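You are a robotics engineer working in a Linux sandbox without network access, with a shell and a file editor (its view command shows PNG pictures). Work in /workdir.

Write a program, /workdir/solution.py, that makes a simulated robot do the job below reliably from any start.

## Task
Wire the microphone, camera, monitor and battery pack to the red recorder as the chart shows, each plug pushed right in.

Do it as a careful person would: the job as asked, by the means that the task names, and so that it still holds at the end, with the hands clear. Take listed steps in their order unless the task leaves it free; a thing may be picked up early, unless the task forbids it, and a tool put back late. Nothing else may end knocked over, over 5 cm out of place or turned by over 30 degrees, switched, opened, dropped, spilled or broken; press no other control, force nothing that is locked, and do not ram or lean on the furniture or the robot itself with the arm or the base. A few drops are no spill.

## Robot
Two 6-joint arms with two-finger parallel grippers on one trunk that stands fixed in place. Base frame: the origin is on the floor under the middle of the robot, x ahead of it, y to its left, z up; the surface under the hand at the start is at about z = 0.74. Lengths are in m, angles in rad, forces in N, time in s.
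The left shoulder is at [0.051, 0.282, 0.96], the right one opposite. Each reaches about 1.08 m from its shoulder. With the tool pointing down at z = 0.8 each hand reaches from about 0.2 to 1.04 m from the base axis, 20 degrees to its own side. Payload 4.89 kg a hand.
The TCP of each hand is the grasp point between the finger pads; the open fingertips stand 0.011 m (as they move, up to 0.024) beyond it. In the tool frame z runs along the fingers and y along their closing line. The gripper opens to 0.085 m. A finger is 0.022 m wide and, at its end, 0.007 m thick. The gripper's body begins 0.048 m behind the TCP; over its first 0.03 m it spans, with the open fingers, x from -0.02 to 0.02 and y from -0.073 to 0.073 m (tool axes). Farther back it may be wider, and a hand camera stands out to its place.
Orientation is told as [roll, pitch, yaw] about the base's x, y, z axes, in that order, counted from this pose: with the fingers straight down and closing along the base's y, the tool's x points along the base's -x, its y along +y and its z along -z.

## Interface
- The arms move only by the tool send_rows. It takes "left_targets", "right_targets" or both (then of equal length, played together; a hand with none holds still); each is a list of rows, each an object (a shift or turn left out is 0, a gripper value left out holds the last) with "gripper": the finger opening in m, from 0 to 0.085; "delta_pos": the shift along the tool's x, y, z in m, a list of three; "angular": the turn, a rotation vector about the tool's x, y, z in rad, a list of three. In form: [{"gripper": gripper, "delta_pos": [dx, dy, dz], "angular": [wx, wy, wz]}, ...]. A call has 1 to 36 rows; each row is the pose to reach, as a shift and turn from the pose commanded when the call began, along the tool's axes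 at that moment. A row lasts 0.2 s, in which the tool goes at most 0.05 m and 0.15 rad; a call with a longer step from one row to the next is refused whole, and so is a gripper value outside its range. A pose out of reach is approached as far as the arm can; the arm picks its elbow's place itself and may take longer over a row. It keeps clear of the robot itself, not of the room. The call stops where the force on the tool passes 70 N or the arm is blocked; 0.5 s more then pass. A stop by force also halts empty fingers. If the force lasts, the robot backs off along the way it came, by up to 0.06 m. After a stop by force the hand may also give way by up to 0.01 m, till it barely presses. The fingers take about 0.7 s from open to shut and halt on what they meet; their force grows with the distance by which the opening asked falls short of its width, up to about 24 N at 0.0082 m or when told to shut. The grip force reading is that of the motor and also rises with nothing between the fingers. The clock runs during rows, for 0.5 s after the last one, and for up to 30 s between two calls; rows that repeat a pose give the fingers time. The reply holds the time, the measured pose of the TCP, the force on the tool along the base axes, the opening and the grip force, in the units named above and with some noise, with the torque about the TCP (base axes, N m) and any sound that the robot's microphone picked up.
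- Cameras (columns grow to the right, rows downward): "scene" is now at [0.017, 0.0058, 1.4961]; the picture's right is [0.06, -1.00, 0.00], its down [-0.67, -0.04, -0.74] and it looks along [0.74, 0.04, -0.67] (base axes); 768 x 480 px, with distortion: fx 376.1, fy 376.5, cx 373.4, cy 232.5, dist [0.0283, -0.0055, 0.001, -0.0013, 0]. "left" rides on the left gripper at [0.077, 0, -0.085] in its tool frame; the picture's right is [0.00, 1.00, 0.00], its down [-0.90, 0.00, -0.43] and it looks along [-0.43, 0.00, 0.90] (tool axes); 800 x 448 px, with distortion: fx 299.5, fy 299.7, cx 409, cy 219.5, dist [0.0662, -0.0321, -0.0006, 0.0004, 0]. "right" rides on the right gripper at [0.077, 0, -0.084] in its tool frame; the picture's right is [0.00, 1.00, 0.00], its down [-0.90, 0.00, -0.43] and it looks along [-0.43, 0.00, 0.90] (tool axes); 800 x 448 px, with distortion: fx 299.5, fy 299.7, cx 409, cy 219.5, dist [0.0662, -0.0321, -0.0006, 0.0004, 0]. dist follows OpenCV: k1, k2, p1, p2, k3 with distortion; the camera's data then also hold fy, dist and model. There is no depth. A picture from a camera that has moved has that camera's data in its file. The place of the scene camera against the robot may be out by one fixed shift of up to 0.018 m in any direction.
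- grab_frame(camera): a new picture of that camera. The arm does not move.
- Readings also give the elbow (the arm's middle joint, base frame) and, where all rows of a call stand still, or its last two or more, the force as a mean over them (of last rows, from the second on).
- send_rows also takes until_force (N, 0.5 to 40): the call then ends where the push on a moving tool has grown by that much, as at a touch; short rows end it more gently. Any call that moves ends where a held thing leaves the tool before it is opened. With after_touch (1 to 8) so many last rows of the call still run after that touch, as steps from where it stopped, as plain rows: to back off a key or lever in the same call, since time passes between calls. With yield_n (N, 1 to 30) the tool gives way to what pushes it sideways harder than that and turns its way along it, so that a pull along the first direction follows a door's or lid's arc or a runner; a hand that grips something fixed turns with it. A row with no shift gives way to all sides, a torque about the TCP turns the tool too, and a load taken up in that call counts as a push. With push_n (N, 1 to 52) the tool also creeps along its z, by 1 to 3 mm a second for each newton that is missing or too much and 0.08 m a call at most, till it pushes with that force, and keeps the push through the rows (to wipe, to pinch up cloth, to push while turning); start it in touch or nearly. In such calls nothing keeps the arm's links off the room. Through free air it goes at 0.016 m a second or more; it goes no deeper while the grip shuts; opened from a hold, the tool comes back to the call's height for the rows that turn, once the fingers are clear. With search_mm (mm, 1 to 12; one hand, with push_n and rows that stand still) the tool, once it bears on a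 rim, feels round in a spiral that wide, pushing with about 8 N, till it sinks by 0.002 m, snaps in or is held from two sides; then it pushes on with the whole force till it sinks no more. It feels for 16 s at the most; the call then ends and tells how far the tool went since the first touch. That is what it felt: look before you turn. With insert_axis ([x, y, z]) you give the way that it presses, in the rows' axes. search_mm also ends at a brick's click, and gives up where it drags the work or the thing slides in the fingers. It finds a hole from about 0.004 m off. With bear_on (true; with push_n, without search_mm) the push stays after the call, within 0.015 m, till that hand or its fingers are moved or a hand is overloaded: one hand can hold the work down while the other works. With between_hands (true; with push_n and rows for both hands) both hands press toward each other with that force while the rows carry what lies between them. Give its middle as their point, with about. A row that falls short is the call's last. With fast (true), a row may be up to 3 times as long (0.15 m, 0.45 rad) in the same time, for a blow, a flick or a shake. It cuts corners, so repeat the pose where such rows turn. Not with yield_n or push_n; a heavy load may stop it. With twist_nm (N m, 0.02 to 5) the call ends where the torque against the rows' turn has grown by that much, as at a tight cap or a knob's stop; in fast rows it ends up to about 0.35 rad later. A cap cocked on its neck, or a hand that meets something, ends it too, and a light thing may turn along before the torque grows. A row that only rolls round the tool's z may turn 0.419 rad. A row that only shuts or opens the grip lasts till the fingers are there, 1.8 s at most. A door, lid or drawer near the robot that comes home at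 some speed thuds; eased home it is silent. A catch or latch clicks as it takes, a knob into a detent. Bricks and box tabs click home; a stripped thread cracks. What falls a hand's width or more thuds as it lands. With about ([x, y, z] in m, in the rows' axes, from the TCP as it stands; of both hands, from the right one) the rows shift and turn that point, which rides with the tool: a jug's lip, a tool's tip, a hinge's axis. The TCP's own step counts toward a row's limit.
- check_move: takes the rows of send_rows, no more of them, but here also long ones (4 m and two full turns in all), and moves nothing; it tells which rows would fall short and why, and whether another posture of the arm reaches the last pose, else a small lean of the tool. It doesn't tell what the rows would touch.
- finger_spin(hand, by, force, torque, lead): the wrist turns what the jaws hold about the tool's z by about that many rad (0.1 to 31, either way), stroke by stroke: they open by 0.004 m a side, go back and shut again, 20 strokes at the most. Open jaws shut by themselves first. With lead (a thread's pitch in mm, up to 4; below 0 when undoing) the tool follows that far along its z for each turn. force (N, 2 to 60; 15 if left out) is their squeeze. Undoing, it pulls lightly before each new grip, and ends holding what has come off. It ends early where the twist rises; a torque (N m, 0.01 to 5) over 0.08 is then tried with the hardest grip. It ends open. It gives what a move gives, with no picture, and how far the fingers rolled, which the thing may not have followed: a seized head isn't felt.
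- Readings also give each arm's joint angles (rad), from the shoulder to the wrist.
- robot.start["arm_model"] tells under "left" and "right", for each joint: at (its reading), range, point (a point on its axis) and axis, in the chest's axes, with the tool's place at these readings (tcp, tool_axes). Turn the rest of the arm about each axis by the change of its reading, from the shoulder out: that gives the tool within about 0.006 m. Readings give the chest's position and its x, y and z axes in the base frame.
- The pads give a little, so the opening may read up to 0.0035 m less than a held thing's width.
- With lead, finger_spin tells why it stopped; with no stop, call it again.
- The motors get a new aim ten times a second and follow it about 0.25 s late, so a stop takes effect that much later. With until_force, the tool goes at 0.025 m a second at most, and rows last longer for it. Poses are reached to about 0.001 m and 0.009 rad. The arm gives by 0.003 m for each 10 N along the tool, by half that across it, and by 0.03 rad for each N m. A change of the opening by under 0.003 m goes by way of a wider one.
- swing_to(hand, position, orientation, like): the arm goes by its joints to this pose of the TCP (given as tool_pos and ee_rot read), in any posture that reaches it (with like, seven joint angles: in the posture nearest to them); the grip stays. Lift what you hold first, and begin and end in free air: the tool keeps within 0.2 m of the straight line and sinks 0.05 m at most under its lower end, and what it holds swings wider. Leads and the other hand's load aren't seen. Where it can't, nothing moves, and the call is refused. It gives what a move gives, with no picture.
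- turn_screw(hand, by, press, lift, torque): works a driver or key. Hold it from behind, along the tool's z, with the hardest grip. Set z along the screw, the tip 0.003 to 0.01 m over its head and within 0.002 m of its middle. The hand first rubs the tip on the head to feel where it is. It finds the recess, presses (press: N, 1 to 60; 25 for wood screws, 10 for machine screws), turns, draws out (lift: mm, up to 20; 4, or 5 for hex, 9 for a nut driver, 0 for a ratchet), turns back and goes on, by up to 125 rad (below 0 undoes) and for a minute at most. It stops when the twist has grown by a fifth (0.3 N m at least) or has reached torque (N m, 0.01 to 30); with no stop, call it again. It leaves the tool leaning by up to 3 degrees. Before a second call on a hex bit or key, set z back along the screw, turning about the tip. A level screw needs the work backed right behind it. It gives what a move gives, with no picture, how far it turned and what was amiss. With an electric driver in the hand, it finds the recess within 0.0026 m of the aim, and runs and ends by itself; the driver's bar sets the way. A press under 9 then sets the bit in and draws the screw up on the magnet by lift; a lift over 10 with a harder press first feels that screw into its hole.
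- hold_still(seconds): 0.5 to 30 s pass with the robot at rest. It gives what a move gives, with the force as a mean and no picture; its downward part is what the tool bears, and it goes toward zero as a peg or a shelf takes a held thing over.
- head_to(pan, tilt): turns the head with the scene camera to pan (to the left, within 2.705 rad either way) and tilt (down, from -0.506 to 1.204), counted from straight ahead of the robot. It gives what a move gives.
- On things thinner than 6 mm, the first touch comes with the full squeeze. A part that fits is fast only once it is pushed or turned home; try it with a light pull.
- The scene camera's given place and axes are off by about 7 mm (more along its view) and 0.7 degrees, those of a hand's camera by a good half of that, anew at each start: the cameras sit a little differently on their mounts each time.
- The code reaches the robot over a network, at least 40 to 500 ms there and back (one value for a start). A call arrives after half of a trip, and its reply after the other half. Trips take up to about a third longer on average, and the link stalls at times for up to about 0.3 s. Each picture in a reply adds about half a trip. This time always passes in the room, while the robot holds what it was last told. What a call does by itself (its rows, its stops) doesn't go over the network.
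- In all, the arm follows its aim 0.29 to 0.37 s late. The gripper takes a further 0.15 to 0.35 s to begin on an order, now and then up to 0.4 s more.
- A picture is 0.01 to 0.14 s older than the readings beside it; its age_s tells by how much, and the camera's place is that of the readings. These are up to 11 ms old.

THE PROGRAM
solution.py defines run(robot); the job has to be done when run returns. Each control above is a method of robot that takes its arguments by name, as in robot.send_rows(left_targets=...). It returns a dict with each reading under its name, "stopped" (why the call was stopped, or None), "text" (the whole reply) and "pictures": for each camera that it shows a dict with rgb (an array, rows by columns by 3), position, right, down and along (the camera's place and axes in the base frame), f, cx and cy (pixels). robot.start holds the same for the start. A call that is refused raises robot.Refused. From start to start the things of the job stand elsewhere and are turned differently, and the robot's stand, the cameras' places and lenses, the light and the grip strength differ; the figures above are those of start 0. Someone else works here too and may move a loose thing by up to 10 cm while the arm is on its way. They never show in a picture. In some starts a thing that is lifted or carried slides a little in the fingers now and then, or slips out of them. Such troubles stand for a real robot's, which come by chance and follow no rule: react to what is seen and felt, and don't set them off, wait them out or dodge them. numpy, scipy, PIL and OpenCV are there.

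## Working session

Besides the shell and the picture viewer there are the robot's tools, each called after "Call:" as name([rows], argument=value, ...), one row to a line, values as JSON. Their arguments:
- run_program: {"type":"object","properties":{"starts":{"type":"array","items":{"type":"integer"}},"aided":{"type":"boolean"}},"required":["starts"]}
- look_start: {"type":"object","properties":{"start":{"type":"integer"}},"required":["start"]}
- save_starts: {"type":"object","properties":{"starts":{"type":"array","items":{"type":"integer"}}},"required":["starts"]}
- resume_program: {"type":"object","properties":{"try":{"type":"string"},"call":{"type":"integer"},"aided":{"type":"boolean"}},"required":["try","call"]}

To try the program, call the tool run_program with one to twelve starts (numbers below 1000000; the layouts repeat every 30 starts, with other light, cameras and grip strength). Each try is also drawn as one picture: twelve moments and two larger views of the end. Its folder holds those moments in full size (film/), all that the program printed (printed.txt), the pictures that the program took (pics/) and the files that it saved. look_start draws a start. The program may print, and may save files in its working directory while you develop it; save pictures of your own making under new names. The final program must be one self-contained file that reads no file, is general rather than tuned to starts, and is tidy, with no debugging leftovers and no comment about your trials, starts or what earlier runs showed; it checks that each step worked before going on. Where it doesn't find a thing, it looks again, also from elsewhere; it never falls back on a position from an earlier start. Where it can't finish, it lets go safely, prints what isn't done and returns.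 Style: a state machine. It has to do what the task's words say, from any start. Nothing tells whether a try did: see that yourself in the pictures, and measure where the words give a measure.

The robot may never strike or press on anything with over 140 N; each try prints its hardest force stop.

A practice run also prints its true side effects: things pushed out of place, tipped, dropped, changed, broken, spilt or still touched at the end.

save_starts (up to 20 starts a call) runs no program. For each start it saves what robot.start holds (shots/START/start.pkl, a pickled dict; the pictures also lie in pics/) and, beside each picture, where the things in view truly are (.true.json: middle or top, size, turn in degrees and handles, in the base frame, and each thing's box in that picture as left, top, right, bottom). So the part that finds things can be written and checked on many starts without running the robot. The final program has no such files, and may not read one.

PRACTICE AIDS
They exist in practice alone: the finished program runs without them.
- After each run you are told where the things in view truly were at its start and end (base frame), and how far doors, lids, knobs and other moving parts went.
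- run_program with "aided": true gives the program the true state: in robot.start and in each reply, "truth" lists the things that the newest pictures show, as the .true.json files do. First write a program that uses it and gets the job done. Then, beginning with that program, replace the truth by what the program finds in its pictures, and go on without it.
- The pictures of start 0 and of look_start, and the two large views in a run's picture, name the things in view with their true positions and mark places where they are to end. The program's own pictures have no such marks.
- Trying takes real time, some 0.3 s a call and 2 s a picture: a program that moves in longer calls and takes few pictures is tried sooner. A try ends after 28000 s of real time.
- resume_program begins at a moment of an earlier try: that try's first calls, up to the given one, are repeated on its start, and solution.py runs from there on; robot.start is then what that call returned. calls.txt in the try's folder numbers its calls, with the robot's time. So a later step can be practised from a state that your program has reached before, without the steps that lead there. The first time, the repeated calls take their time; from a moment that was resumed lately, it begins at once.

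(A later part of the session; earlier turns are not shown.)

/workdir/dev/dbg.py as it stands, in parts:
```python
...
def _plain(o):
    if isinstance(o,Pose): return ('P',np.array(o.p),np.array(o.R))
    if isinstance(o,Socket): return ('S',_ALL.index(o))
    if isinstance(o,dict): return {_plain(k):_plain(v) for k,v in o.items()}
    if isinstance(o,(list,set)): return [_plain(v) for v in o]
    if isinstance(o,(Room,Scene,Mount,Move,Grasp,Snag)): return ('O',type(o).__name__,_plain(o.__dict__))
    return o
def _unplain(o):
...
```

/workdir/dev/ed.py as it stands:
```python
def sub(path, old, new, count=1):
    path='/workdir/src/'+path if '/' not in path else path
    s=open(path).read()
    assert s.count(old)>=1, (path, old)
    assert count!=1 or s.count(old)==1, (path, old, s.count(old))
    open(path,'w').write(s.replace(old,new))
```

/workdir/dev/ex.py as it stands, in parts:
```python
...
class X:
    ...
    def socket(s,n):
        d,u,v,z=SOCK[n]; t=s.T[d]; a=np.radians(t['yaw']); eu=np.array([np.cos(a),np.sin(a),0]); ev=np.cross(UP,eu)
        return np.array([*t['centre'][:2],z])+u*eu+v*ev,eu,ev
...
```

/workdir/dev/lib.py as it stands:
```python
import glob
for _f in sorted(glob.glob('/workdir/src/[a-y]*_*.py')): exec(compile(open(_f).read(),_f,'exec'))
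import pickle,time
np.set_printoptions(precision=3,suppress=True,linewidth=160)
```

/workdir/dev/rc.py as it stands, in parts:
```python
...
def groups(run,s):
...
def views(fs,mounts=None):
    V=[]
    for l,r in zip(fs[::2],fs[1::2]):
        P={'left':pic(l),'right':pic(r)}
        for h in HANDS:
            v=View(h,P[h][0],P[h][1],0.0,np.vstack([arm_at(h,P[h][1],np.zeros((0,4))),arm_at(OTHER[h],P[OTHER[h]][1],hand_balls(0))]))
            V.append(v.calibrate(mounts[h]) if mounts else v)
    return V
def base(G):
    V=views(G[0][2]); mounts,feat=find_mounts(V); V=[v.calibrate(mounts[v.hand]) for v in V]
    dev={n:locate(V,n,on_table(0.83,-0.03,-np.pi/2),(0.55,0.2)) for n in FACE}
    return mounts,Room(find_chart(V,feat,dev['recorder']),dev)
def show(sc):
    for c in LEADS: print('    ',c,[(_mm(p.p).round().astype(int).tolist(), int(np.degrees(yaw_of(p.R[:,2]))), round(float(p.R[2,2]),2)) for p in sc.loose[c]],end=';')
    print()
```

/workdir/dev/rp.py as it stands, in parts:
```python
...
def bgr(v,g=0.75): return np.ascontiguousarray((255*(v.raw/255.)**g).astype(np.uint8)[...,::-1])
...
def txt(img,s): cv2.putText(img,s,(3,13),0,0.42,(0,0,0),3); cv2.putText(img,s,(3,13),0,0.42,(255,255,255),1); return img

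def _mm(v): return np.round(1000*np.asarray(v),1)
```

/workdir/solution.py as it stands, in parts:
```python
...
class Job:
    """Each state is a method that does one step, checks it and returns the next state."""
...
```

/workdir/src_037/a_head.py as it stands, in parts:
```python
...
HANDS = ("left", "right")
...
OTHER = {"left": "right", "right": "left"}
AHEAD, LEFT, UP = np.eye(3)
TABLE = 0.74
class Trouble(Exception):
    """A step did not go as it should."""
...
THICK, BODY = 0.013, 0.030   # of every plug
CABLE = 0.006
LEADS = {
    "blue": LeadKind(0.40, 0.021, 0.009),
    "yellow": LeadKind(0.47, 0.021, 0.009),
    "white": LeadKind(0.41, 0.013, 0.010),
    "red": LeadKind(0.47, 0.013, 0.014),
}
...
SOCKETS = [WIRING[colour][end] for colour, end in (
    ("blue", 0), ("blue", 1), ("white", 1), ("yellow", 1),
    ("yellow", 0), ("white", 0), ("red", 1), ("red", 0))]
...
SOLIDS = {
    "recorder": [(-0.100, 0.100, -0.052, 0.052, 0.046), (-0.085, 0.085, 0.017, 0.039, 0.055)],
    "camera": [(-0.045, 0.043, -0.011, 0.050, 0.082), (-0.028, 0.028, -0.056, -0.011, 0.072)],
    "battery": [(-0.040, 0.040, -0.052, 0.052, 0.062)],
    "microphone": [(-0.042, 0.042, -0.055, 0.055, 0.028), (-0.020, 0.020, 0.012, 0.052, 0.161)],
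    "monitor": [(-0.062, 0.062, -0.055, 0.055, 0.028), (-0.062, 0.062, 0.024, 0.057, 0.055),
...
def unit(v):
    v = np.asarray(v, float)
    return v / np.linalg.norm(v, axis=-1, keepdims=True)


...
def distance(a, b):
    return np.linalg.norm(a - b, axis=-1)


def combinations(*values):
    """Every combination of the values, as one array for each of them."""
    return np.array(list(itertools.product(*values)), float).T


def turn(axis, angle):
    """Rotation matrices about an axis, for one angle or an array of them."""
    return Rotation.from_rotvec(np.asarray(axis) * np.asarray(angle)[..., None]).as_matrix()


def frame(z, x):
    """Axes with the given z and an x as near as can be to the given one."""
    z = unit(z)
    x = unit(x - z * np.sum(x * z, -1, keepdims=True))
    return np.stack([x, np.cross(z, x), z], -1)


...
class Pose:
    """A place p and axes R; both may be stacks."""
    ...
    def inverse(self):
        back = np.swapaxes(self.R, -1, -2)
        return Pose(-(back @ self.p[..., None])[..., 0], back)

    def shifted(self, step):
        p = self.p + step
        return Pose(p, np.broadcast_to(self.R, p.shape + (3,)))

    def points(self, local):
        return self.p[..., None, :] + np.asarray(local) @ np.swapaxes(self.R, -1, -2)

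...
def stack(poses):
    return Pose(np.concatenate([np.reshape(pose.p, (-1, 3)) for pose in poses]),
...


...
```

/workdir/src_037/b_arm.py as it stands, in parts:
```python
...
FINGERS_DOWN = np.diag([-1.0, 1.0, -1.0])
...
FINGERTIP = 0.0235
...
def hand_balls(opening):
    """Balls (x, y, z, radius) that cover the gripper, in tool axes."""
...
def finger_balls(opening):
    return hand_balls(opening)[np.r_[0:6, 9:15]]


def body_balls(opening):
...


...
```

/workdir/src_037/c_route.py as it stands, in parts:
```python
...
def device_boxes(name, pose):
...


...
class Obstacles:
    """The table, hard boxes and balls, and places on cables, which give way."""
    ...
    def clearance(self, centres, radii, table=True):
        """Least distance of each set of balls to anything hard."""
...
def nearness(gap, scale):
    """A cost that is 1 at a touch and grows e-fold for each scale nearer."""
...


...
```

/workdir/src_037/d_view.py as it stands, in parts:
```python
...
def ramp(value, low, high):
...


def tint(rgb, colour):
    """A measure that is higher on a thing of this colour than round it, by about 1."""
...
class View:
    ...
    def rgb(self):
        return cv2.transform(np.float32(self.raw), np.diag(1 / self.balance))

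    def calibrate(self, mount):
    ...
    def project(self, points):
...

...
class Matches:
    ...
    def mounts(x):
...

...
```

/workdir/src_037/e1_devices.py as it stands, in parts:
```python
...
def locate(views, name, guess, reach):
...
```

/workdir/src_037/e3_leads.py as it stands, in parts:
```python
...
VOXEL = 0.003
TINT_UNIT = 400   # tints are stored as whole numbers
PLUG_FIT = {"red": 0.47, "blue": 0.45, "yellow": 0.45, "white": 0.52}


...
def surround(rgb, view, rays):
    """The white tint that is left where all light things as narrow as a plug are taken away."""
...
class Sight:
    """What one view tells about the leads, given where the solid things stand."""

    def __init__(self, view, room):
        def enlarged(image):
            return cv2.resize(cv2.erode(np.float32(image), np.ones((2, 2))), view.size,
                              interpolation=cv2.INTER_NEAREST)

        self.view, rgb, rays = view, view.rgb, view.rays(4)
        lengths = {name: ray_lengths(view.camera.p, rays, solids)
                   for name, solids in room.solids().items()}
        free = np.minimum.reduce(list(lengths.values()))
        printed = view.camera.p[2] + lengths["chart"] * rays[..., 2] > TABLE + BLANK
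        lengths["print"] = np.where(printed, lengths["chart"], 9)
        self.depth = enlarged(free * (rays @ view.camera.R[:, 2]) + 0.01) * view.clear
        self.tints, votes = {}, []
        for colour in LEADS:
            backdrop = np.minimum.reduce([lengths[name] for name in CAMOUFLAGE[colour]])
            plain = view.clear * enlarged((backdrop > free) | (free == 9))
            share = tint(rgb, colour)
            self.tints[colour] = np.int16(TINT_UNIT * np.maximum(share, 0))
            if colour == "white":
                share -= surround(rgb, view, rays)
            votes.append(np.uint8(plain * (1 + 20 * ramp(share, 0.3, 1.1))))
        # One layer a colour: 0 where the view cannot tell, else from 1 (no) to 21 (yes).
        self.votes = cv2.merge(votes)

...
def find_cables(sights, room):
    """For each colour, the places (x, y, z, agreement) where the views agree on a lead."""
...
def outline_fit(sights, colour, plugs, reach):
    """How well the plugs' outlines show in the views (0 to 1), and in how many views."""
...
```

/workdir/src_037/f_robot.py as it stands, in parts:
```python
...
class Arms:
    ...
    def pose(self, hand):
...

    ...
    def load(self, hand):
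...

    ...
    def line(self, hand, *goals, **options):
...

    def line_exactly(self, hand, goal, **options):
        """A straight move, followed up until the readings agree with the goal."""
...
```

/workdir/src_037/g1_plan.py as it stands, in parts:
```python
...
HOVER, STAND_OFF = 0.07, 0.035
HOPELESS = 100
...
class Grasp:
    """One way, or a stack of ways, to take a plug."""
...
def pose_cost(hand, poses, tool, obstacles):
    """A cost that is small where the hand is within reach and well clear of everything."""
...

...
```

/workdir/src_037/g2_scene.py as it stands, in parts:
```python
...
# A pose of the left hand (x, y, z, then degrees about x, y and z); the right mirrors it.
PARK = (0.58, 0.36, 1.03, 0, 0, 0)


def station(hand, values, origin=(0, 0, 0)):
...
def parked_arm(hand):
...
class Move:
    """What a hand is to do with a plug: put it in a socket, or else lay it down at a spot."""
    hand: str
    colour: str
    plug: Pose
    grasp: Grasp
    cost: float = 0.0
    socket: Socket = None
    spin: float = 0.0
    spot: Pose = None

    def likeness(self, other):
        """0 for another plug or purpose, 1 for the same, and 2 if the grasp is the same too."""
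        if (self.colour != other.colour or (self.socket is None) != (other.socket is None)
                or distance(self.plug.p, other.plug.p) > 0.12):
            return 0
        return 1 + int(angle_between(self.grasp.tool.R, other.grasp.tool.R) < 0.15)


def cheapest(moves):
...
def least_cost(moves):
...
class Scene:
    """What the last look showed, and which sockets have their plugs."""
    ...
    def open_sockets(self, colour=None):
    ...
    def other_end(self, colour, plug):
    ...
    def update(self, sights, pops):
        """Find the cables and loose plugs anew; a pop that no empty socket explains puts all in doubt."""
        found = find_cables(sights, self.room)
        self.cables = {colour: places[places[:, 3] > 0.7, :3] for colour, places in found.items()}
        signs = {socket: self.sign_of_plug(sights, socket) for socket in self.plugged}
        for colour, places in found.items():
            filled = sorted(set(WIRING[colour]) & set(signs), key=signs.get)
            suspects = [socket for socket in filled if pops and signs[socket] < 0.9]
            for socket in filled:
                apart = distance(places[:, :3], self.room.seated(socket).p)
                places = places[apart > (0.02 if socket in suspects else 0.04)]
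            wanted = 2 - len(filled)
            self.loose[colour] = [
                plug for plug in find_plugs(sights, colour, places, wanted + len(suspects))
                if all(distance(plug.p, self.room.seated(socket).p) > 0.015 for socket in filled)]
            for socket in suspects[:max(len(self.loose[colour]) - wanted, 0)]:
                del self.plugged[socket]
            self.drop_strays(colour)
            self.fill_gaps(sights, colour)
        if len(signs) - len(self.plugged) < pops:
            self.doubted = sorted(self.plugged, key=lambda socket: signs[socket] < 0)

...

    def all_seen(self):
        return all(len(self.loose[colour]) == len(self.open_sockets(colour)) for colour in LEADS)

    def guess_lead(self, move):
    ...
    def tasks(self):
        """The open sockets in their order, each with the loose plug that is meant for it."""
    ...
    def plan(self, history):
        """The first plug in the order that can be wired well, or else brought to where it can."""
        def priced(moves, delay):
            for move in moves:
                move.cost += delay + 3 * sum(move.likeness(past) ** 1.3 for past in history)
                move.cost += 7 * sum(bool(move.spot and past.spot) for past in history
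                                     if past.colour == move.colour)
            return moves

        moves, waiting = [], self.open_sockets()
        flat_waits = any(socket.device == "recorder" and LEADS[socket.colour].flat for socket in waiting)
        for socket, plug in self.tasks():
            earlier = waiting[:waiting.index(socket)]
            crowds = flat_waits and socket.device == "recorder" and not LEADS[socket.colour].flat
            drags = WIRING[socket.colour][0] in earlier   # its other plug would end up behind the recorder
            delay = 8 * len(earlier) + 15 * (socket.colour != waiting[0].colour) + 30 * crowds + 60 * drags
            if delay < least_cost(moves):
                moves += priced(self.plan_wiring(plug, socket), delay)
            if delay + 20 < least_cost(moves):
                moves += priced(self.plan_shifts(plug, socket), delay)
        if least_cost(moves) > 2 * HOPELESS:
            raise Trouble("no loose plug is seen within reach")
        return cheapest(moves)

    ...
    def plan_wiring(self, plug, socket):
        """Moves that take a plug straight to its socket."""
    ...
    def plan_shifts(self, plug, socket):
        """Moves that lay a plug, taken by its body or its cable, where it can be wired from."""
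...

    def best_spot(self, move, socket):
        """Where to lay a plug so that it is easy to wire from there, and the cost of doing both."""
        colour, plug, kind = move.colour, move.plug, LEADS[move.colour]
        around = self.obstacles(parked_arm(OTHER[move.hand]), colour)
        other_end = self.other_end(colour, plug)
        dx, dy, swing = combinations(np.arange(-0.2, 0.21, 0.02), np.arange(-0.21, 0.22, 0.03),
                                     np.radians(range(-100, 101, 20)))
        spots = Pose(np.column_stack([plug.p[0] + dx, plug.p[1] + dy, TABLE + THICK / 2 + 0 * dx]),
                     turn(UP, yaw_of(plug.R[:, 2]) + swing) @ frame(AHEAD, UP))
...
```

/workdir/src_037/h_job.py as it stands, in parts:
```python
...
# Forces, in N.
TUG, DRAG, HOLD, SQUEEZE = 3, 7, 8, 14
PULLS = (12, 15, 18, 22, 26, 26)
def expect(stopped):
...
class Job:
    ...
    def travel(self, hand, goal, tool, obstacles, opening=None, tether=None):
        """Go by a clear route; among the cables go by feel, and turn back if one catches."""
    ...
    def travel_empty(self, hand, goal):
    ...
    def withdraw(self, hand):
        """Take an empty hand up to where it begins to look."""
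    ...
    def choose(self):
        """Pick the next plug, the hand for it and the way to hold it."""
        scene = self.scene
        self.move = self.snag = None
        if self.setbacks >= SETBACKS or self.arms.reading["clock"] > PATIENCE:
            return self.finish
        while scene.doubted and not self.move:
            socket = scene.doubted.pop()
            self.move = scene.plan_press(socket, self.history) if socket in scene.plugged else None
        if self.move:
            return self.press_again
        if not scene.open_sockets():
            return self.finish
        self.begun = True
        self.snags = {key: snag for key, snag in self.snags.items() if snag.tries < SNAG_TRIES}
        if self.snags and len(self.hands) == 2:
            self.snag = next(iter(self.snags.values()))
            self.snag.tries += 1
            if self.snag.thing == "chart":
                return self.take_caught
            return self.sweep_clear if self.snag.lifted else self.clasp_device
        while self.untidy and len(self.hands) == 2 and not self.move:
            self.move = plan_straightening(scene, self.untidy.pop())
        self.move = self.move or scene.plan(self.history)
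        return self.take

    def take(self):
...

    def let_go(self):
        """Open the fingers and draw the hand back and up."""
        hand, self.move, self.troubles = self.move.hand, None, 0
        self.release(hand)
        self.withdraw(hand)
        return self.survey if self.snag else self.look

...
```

```bash
cd /workdir && cat > /tmp/w.py <<'EOF'
exec(open('/workdir/dev/rc.py').read())
s=int(sys.argv[1]); G=groups(37,s); mounts,room=base(G)
S={(x.colour[0]+x.device[:3]):x for x in SOCKETS}
pickle.dump(_plain(dict(mounts=mounts,room=room)),open(f'/tmp/base{s}.pkl','wb'))
tiles=[]
for spec in sys.argv[2:]:
    k,pl=spec.split(':'); V=views(G[int(k)][2],mounts)
    for n,p in room.devices.items(): room.devices[n]=locate(V,n,p,(0.13,0.13))
    sc=Scene(room,list(HANDS),{S[x]:0.0 for x in pl.split(',') if x}); sights=[Sight(v,room) for v in V]; sc.update(sights,0)
    print(s,k,len(V)); show(sc)
    pl=find_cables(sights,room)['white']
    img=np.full((400,760,3),60,np.uint8); f=lambda p:(int(380-1000*(p[1]-room.chart.p[1])*0.9),int(20+1000*(room.chart.p[0]-p[0])))
    for n,p in room.devices.items():
        u0,u1,v0,v1,_=SOLIDS[n][0]; cv2.polylines(img,[np.int32([f(q) for q in p.points([(u0,v0,0),(u1,v0,0),(u1,v1,0),(u0,v1,0)])])],1,(0,160,0))
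    for c,col in (('red',(0,0,255)),('blue',(255,90,0)),('yellow',(0,220,220))):
        for p in sc.cables[c]: cv2.circle(img,f(p),1,col,-1)
    for p in pl: cv2.circle(img,f(p),1,(255,255,255) if p[3]>0.7 else (130,130,130),-1)
    for c in LEADS:
        for p in sc.loose[c]: cv2.circle(img,f(p.p),9,(255,0,255),1)
    tiles.append(txt(img,f'{s} {k}'))
    if spec==sys.argv[2]: tiles+= [cv2.resize(bgr(V[i]),(760,400)) for i in (0,2,4)]
while len(tiles)%2: tiles.append(tiles[0]*0)
cv2.imwrite(f'view/w{s}.png',np.vstack([np.hstack(tiles[i:i+2]) for i in range(0,len(tiles),2)]))
EOF
(python3 /tmp/w.py 349 23:brec,bcam,wbat,ymon,yrec 17:brec,bcam,wbat 31:brec,bcam,wbat,ymon,yrec,rmic,rrec & python3 /tmp/w.py 370 15:brec,bcam,wbat,ymon,yrec 12:brec,bcam,wbat,ymon 22:brec,bcam,wbat,ymon,yrec,rmic,rrec; wait)
```

```text
370 15 12
     blue [];     yellow [];     white [([784, 50, 747], 86, 0.03)];     red [([924, 253, 746], 89, 0.0), ([924, -261, 747], -87, 0.01)];
370 12 6
     blue [];     yellow [([890, 4, 747], 91, 0.01)];     white [([786, 50, 747], 87, 0.06)];     red [([924, 253, 746], 88, 0.0), ([925, -262, 746], -87, 0.0)];
370 22 12
     blue [];     yellow [];     white [([785, 50, 746], 87, -0.0)];     red [];
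349 23 12
     blue [];     yellow [];     white [];     red [([934, 162, 746], 85, 0.0), ([926, -206, 748], -144, -0.11)];
349 17 12
     blue [];     yellow [([888, 194, 746], 88, 0.0), ([889, -321, 746], -87, 0.0)];     white [];     red [([934, 162, 746], 85, 0.0), ([926, -205, 748], -142, -0.12)];
349 31 12
     blue [];     yellow [];     white [];     red [];
```

View /workdir/view/w349.png

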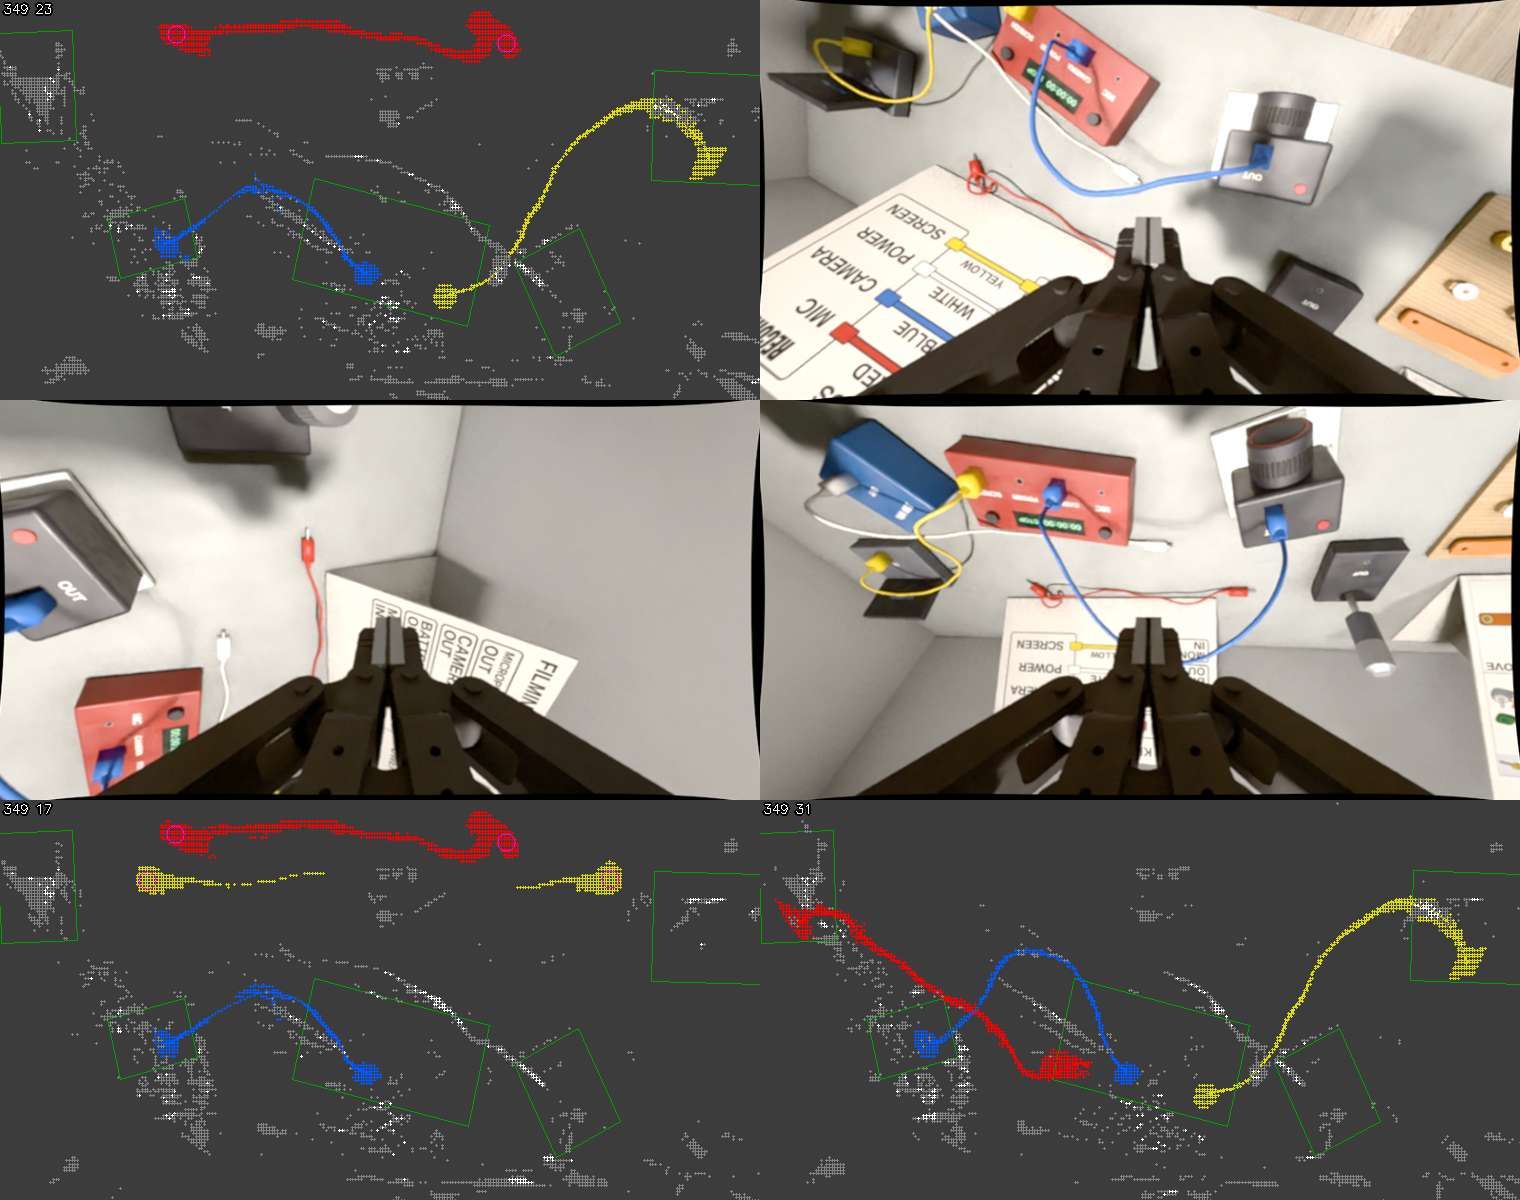

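View /workdir/view/w370.png

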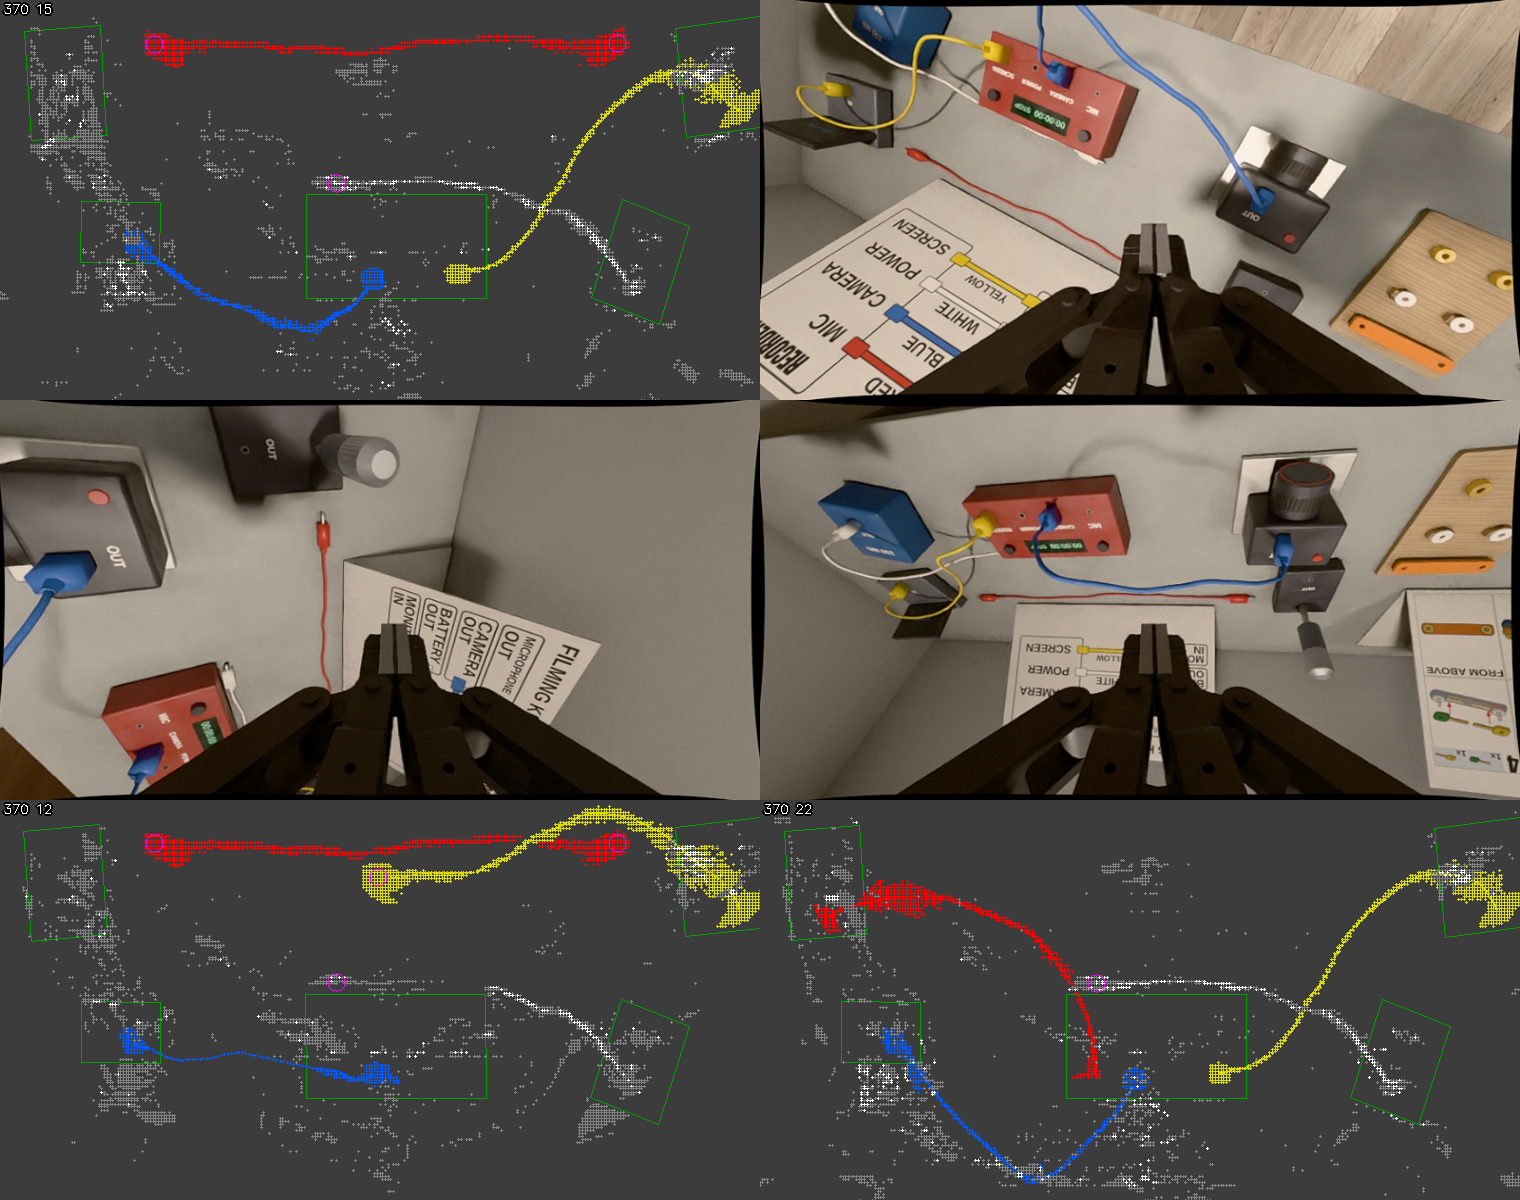

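```bash
cd /workdir && cat > /tmp/e3.py <<'EOF'
exec(open('/workdir/dev/ed.py').read())
# white on a glaring table
sub('e3_leads.py','''    """What one view tells about the leads, given where the solid things stand."""

    def __init__(self, view, room):''','''    """What one view tells about the leads, given where the solid things stand; a gain brings out white."""

    def __init__(self, view, room, gain=1.0):''')
sub('e3_leads.py','''            share = tint(rgb, colour)
            self.tints[colour] = np.int16(TINT_UNIT * np.maximum(share, 0))
            if colour == "white":
                share -= surround(rgb, view, rays)
''','''            share = tint(rgb, colour)
            if colour == "white":
                share = gain * (share - share.max()) + WHITEST
            self.tints[colour] = np.int16(TINT_UNIT * np.maximum(share, 0))
            if colour == "white":
                share = gain * (tint(rgb, colour) - surround(rgb, view, rays))
''')
sub('e3_leads.py','''TINT_UNIT = 400   # tints are stored as whole numbers
''','''TINT_UNIT = 400   # tints are stored as whole numbers
WHITEST = 60      # the tint of a picture's brightest spot
''')
sub('g2_scene.py','''                places = places[apart > (0.02 if socket in suspects else 0.04)]
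''','''                near, far = (0.02, np.inf) if socket in suspects else (0.04, LEADS[colour].length + 0.06)
                places = places[(apart > near) & (apart < far)]
''')
sub('g2_scene.py','''    def all_seen(self):
        return all(len(self.loose[colour]) == len(self.open_sockets(colour)) for colour in LEADS)
''','''    def all_seen(self, colours=LEADS):
        return all(len(self.loose[colour]) == len(self.open_sockets(colour)) for colour in colours)
''')
# raking
sub('g2_scene.py','''    """What a hand is to do with a plug: put it in a socket, or else lay it down at a spot."""''',
'''    """What a hand is to do with a plug: put it in a socket, or else bring it to a spot."""''')
sub('g2_scene.py','''    spot: Pose = None

''','''    spot: Pose = None
    raked: bool = False   # over the table, under the shut fingers

''')
sub('g2_scene.py','''                moves += priced(self.plan_shifts(plug, socket), delay)
''','''                moves += priced(self.plan_shifts(plug, socket), delay)
            if delay + RAKING < least_cost(moves):
                moves += priced(self.plan_rakes(plug, socket.colour), delay)
''')
sub('g2_scene.py','''PARK = (0.58, 0.36, 1.03, 0, 0, 0)
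''','''PARK = (0.58, 0.36, 1.03, 0, 0, 0)
RAKING = 33   # the least cost of raking a plug
''')
sub('g2_scene.py','''    def best_spot(self, move, socket):''','''    def plan_rakes(self, plug, colour):
        """Moves that draw a plug away from a device that leaves no room for a finger beside it."""
        devices = Obstacles([solid for name, pose in self.room.devices.items()
                             for solid in device_boxes(name, pose)])
        if devices.clearance(plug.p[None], 0, table=False) > 0.035 or plug.p[2] > TABLE + 0.03:
            return []
        steps = 0.06 * turn(UP, np.radians(range(0, 360, 15))) @ AHEAD
        ways = plug.p + np.linspace(0.3, 1, 4)[:, None, None] * steps
        room = np.minimum(devices.clearance(ways[..., None, :], 0, table=False), 0.06).sum(0)
        taut = distance(ways[-1], self.other_end(colour, plug)) - LEADS[colour].length + 0.05
        step = steps[np.argmax(room - 2 * np.maximum(taut, 0))]
        out, lean, tilt, spin = combinations((0, 0.003, 0.006), *(np.radians(angles) for angles in (
            (-8, 0, 8, 16), range(-20, 21, 10), range(0, 360, 15))))
        R = turn(np.cross(UP, unit(step)), lean) @ turn(unit(step), tilt) @ turn(UP, spin) @ FINGERS_DOWN
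        tips = plug.p + np.outer(out, unit(step)) + THICK / 2 * UP
        tool, moves = Pose(tips - FINGERTIP * R[..., 2], R), []
        for hand in HANDS:
            obstacles = self.obstacles(parked_arm(OTHER[hand]), colour)
            gap = obstacles.clearance(tool.points(finger_balls(0)[:, :3]), finger_balls(0)[:, 3], table=False)
            cost = RAKING + 3 * nearness(gap, 0.002) + 12 * (lean ** 2 + tilt ** 2) + 200 * out
            cost += sum(pose_cost(hand, tool.shifted(shift), body_balls(0), obstacles)
                        for shift in (0, step, STAND_OFF * UP)) / 3
            best = tool[np.argmin(cost)]
            grasp = Grasp(best, best.inverse() @ plug, THICK, 0.0, 0.0, cost.min())
            moves.append(Move(hand, colour, plug, grasp, grasp.cost, spot=plug.shifted(step), raked=True))
        return [move for move in moves if move.cost < HOPELESS]

    def best_spot(self, move, socket):''')
sub('h_job.py','''        self.move = self.move or scene.plan(self.history)
        return self.take
''','''        self.move = self.move or scene.plan(self.history)
        return self.rake if self.move.raked else self.take
''')
sub('h_job.py','''    def let_go(self):''','''    def rake(self):
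        """Press the shut fingers lightly on a plug and draw it over the table."""
        arms, move = self.arms, self.move
        hand, tool = move.hand, move.grasp.tool
        self.travel_empty(OTHER[hand], station(OTHER[hand], PARK))
        self.travel(hand, tool.shifted(STAND_OFF * UP), hand_balls(0), self.obstacles(hand, move.colour, move.plug))
        expect(arms.line_exactly(hand, tool.shifted(0.025 * UP)))
        arms.line(hand, tool.shifted((TABLE + CABLE - move.plug.p[2] - THICK / 2) * UP), until_force=2)
        if arms.pose(hand).p[2] > tool.p[2] + 0.008:
            raise Trouble("the fingers met something on their way to the plug")
        expect(arms.shift(hand, move.spot.p - move.plug.p, pace=0.12, push_n=RAKE,
                          insert_axis=(tool.R.T @ -UP).tolist()))
        self.history.append(move)
        self.setbacks += 1
        self.move, self.troubles = None, 0
        self.withdraw(hand)
        return self.look

    def let_go(self):''')
sub('h_job.py','''TUG, DRAG, HOLD, SQUEEZE = 3, 7, 8, 14''','''TUG, RAKE, DRAG, HOLD, SQUEEZE = 3, 3, 7, 8, 14''')
EOF
python3 /tmp/e3.py; cat > /tmp/w2.py <<'EOF'
exec(open('/workdir/dev/rc.py').read())
s=int(sys.argv[1]); G=groups(37,s); b=_unplain(pickle.load(open(f'/tmp/base{s}.pkl','rb'))); mounts,room=b['mounts'],b['room']
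S={(x.colour[0]+x.device[:3]):x for x in SOCKETS}
for spec in sys.argv[3:]:
    k,pl=spec.split(':'); V=views(G[int(k)][2],mounts)
    for gain in eval(sys.argv[2]):
        sc=Scene(room,list(HANDS),{S[x]:0.0 for x in pl.split(',') if x}); sights=[Sight(v,room,gain) for v in V]; sc.update(sights,0)
        print(s,k,gain,end=''); show(sc)
    try:
        m=sc.plan([]); print('  plan',m.hand,m.colour,m.socket,m.raked,round(m.cost,1),m.spot and _mm(m.spot.p),m.grasp.tool.R[:,2],m.grasp.tool.R[:,0])
    except Trouble as t: print(t)
EOF
(python3 /tmp/w2.py 349 "(1.6,2.2,3)" 23:brec,bcam,wbat,ymon,yrec 31:brec,bcam,wbat,ymon,yrec,rmic,rrec & python3 /tmp/w2.py 370 "(1,2.2)" 15:brec,bcam,wbat,ymon,yrec 22:brec,bcam,wbat,ymon,yrec,rmic,rrec; wait)
```

```text
370 15 1     blue [];     yellow [];     white [([784, 50, 746], 86, 0.0)];     red [([924, 253, 746], 89, 0.0), ([924, -261, 747], -87, 0.01)];
370 15 2.2     blue [];     yellow [];     white [([784, 51, 746], 86, 0.0)];     red [([924, 253, 746], 89, 0.0), ([924, -261, 747], -87, 0.01)];
  plan left red red plug in microphone OUT False 26.4 None [ 0.091  0.573 -0.815] [ 0.053 -0.82  -0.57 ]
370 22 1     blue [];     yellow [];     white [([784, 50, 746], 87, 0.0)];     red [];
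370 22 2.2     blue [];     yellow [];     white [([784, 50, 747], 87, -0.0)];     red [];
  plan right white None True 37.6 [842.4  34.9 746.6] [-0.087  0.203 -0.975] [ 0.957 -0.256 -0.139]
349 23 1.6     blue [];     yellow [];     white [([692, -197, 756], -65, 0.75)];     red [([934, 162, 746], 85, 0.0), ([926, -206, 748], -144, -0.11)];
349 23 2.2     blue [];     yellow [];     white [([690, -198, 757], -91, 0.87)];     red [([934, 162, 746], 85, 0.0), ([926, -206, 748], -144, -0.11)];
349 23 3     blue [];     yellow [];     white [([690, -198, 757], -91, 0.87)];     red [([934, 162, 746], 85, 0.0), ([926, -206, 748], -144, -0.11)];
  plan right white None True 37.5 [ 630.4 -198.2  756.8] [ 0.276 -0.    -0.961] [-0.481  0.866 -0.138]
349 31 1.6     blue [];     yellow [];     white [([690, -193, 757], -71, 0.88)];     red [];
349 31 2.2     blue [];     yellow [];     white [([688, -194, 757], -95, 0.89)];     red [];
349 31 3     blue [];     yellow [];     white [([703, -199, 746], -36, -0.0)];     red [];
  plan right white None True 40.2 [ 642.6 -199.3  746.5] [ 0.276 -0.    -0.961] [-0.249  0.966 -0.071]
```

```bash
cd /workdir && cat > /tmp/w3.py <<'EOF'
exec(open('/workdir/dev/rc.py').read())
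s=349; G=groups(37,s); b=_unplain(pickle.load(open(f'/tmp/base{s}.pkl','rb'))); mounts,room=b['mounts'],b['room']
print({h:m.balance for h,m in mounts.items()})
V=views(G[23][2],mounts); P=np.array([0.821,0.036,0.75]); tiles=[]
plug=Pose(np.array([0.821,0.036,0.7465]),frame(np.array([np.sin(0.17),np.cos(0.17),0]),UP))
for v in V:
    q,d=v.project(P[None]); x,y=np.int32(q[0].round())
    if not(30<x<770 and 30<y<418): continue
    q2=np.int32(v.project(P+np.array([[0.016,0,-0.01],[-0.016,0,-0.01]]))[0].round())
    s1=Sight(v,room); s2=Sight(v,room,2.2)
    print(v.hand,v.clear[y,x],v.raw[y,x],[v.raw[b,a] for a,b in q2],'vote',s1.votes[y,x,2],s2.votes[y,x,2],'fit',outline_fit([s1],'white',stack([plug]),0.0018),outline_fit([s2],'white',stack([plug]),0.0018))
    tiles.append(cv2.resize(v.raw[y-30:y+30,x-30:x+30,::-1],(180,180)))
cv2.imwrite('view/a.png',np.hstack(tiles))
EOF
python3 /tmp/w3.py
```

```text
{'left': array([1.037, 1.01 , 0.953]), 'right': array([1.048, 1.016, 0.935])}
left True [255 255 255] [array([244, 236, 224], dtype=uint8), array([235, 229, 216], dtype=uint8)] vote 1 4 fit (array([0.435]), array([1.])) (array([0.52]), array([1.]))
right True [255 255 248] [array([242, 237, 218], dtype=uint8), array([241, 235, 216], dtype=uint8)] vote 1 4 fit (array([0.303]), array([1.])) (array([0.428]), array([1.]))
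left True [255 254 254] [array([227, 220, 207], dtype=uint8), array([230, 224, 211], dtype=uint8)] vote 21 21 fit (array([0.529]), array([1.])) (array([0.607]), array([1.]))
right False [12  7  2] [array([11,  7,  2], dtype=uint8), array([12,  8,  3], dtype=uint8)] vote 0 0 fit (array([0.]), array([0.])) (array([0.]), array([0.]))
left True [255 255 254] [array([255, 253, 245], dtype=uint8), array([234, 228, 216], dtype=uint8)] vote 1 9 fit (array([0.377]), array([1.])) (array([0.472]), array([1.]))
right True [249 235 221] [array([223, 217, 199], dtype=uint8), array([121,  99,  94], dtype=uint8)] vote 12 21 fit (array([0.055]), array([0.082])) (array([0.085]), array([0.082]))
left True [255 255 254] [array([234, 227, 215], dtype=uint8), array([235, 228, 215], dtype=uint8)] vote 16 21 fit (array([0.435]), array([1.])) (array([0.547]), array([1.]))
right True [247 238 223] [array([214, 207, 190], dtype=uint8), array([215, 209, 194], dtype=uint8)] vote 14 21 fit (array([0.454]), array([1.])) (array([0.574]), array([1.]))
left True [255 255 255] [array([245, 238, 225], dtype=uint8), array([226, 218, 206], dtype=uint8)] vote 2 13 fit (array([0.381]), array([1.])) (array([0.46]), array([1.]))
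right False [255 252 237] [array([235, 228, 211], dtype=uint8), array([229, 224, 207], dtype=uint8)] vote 0 0 fit (array([0.375]), array([0.632])) (array([0.441]), array([0.632]))
left True [255 255 255] [array([246, 242, 229], dtype=uint8), array([232, 226, 213], dtype=uint8)] vote 5 20 fit (array([0.431]), array([1.])) (array([0.532]), array([1.]))
right True [255 252 237] [array([236, 228, 210], dtype=uint8), array([236, 124, 110], dtype=uint8)] vote 5 18 fit (array([0.271]), array([0.55])) (array([0.379]), array([0.55]))
```

View /workdir/view/a.png

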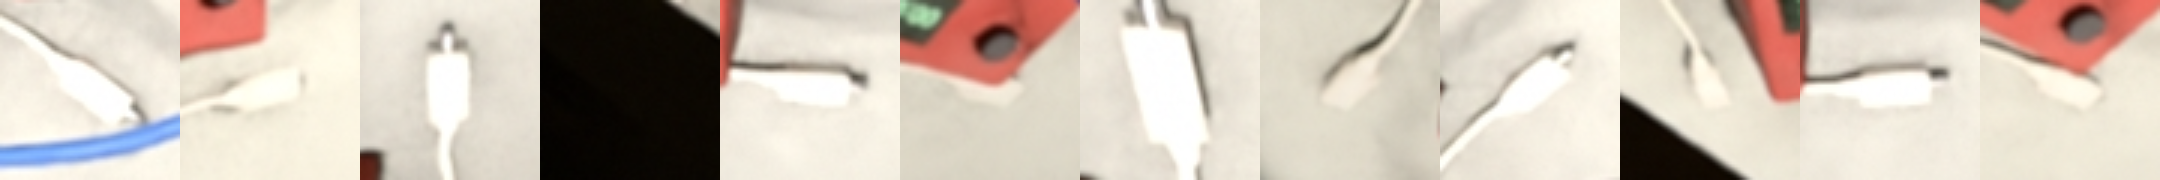

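```bash
cd /workdir && cp src_037/e3_leads.py src/e3_leads.py && cat > /tmp/e4.py <<'EOF'
exec(open('/workdir/dev/ed.py').read())
sub('d_view.py','''        return cv2.transform(np.float32(self.raw), np.diag(1 / self.balance))
''','''        """The picture without its colour cast; a layer that is burnt out is as bright as the brightest."""
        raw = np.float32(self.raw)
        rgb = cv2.transform(raw, np.diag(1 / self.balance))
        return rgb + ramp(raw, 244, 254) * (np.maximum.reduce(cv2.split(rgb))[..., None] - rgb)
''')
sub('g2_scene.py','''    def all_seen(self, colours=LEADS):
        return all(len(self.loose[colour]) == len(self.open_sockets(colour)) for colour in colours)
''','''    def all_seen(self):
        return all(len(self.loose[colour]) == len(self.open_sockets(colour)) for colour in LEADS)
''')
EOF
python3 /tmp/e4.py; sed -i 's/Sight(v,room,gain)/Sight(v,room)/' /tmp/w2.py
cat > /tmp/t370.py <<'EOF'


def run(robot):
    job = Job(robot)
    order = [SOCKETS[2], SOCKETS[5]]
    SOCKETS[:] = order + [s for s in SOCKETS if s not in order]
    plan = Scene.plan
    def only_white(scene, history):
        print(round(job.arms.reading["clock"]), [(p.p.round(3), p.R[:, 2].round(2)) for p in scene.loose["white"]])
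        socket, plug = scene.tasks()[0]
        if socket.device == "battery":
            return cheapest(scene.plan_wiring(plug, socket))
        rakes = scene.plan_rakes(plug, "white")
        print("wire", least_cost(scene.plan_wiring(plug, socket)), "rakes", [(m.hand, m.cost) for m in rakes])
        if not rakes or len(history) > 1:
            raise SystemExit
        return cheapest(rakes)
    Scene.plan = only_white
    send = job.arms.send
    def logged(rows, **o):
        s = send(rows, **o)
        if job.move and job.move.raked:
            h = job.move.hand
            print(round(job.arms.reading["clock"]), list(o), job.arms.pose(h).p.round(4), job.arms.reading[f"{h}_ft_force"], s)
        return s
    job.arms.send = logged
    try:
        job.run()
    except SystemExit:
        pass
EOF
cp solution.py /workdir/solution_037.py; cat src/[a-y]*_*.py /tmp/t370.py > solution.py; python3 -c "import solution"
(python3 /tmp/w2.py 349 "(1,)" 23:brec,bcam,wbat,ymon,yrec 17:brec,bcam,wbat & python3 /tmp/w2.py 349 "(1,)" 31:brec,bcam,wbat,ymon,yrec,rmic,rrec 33:brec,bcam,wbat,ymon,yrec,rmic,rrec; wait)
```

```text
349 23 1     blue [];     yellow [];     white [([821, 36, 746], 78, 0.0)];     red [([934, 162, 746], 85, 0.0), ([926, -206, 748], -144, -0.11)];
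  plan right white white plug in recorder POWER False 8.0 None [-0.009  0.436 -0.9  ] [0.222 0.879 0.423]
349 17 1     blue [];     yellow [([888, 194, 746], 88, 0.0), ([889, -321, 746], -88, 0.0)];     white [([820, 31, 746], 72, -0.0)];     red [([934, 162, 746], 85, 0.0), ([926, -205, 748], -142, -0.12)];
  plan right yellow yellow plug in monitor IN False 6.5 None [ 0.023 -0.707 -0.707] [ 0.023 -0.706  0.707]
349 31 1     blue [];     yellow [];     white [([821, 36, 747], 78, 0.0)];     red [];
  plan right white white plug in recorder POWER False 12.7 None [-0.251  0.679 -0.689] [0.038 0.719 0.694]
349 33 1     blue [];     yellow [];     white [([820, 37, 747], 78, -0.01)];     red [];
  plan right white white plug in recorder POWER False 12.9 None [-0.25   0.671 -0.698] [0.041 0.728 0.684]
```

```bash
cd /workdir && cat > /tmp/w4.py <<'EOF'
exec(open('/workdir/dev/rc.py').read())
s=int(sys.argv[1]); G=groups(37,s); mounts,room=base(G)
S={(x.colour[0]+x.device[:3]):x for x in SOCKETS}
tiles=[]
for spec in sys.argv[2:]:
    k,pl=spec.split(':'); V=views(G[int(k)][2],mounts)
    if len(V)==12 and not pl:
        mounts,room=base([G[int(k)]]); V=views(G[int(k)][2],mounts)
    for n,p in room.devices.items(): room.devices[n]=locate(V,n,p,(0.13,0.13))
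    sc=Scene(room,list(HANDS),{S[x]:0.0 for x in pl.split(',') if x and x!='-'}); sights=[Sight(v,room) for v in V]; sc.update(sights,0)
    print(s,k,len(V),'chart',_mm(room.chart.p),end=''); show(sc)
    pickle.dump(_plain(sc),open(f'/tmp/sc{s}_{k}.pkl','wb'))
    try:
        m=sc.plan([]); print('  plan',m.hand,m.colour,m.socket,m.raked,round(m.cost,1),m.spot and _mm(m.spot.p),flush=True)
    except Trouble as t: print(t)
    img=np.full((400,760,3),60,np.uint8); f=lambda p:(int(380-1000*(p[1]-room.chart.p[1])*0.8),int(30+1000*(room.chart.p[0]-p[0])))
    for n,p in room.devices.items():
        u0,u1,v0,v1,_=SOLIDS[n][0]; cv2.polylines(img,[np.int32([f(q) for q in p.points([(u0,v0,0),(u1,v0,0),(u1,v1,0),(u0,v1,0)])])],1,(0,160,0))
    for c,col in (('red',(0,0,255)),('blue',(255,90,0)),('yellow',(0,220,220)),('white',(255,255,255))):
        for p in sc.cables[c]: cv2.circle(img,f(p),1,col,-1)
    for c in LEADS:
        for p in sc.loose[c]: cv2.circle(img,f(p.p),9,(255,0,255),1)
    tiles.append(cv2.resize(txt(img,f'{s} {k}'),(570,300)))
while len(tiles)%3: tiles.append(tiles[0]*0)
cv2.imwrite(f'view/w{s}.png',np.vstack([np.hstack(tiles[i:i+3]) for i in range(0,len(tiles),3)]))
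EOF
A=brec,bcam,wbat,ymon
(nice python3 /tmp/w4.py 321 3: 5:- 7:- 10:brec 22:$A 30:$A,yrec,wrec 33:$A,yrec,wrec,rrec > /tmp/o321.txt 2>&1; nice python3 /tmp/w4.py 307 11:brec,bcam,wbat 16:$A 20:$A 24:$A 34:$A,yrec 39:$A,yrec,wrec 41:$A,yrec,wrec 47:$A,yrec,wrec 50:$A,yrec,wrec,rmic > /tmp/o307.txt 2>&1) &
(nice python3 /tmp/w4.py 377 6: 8:- 10:- 18:brec 38:$A,yrec,wrec 41:$A,yrec,wrec,rmic > /tmp/o377.txt 2>&1) &
sleep 1; echo started
```

```text
started
```

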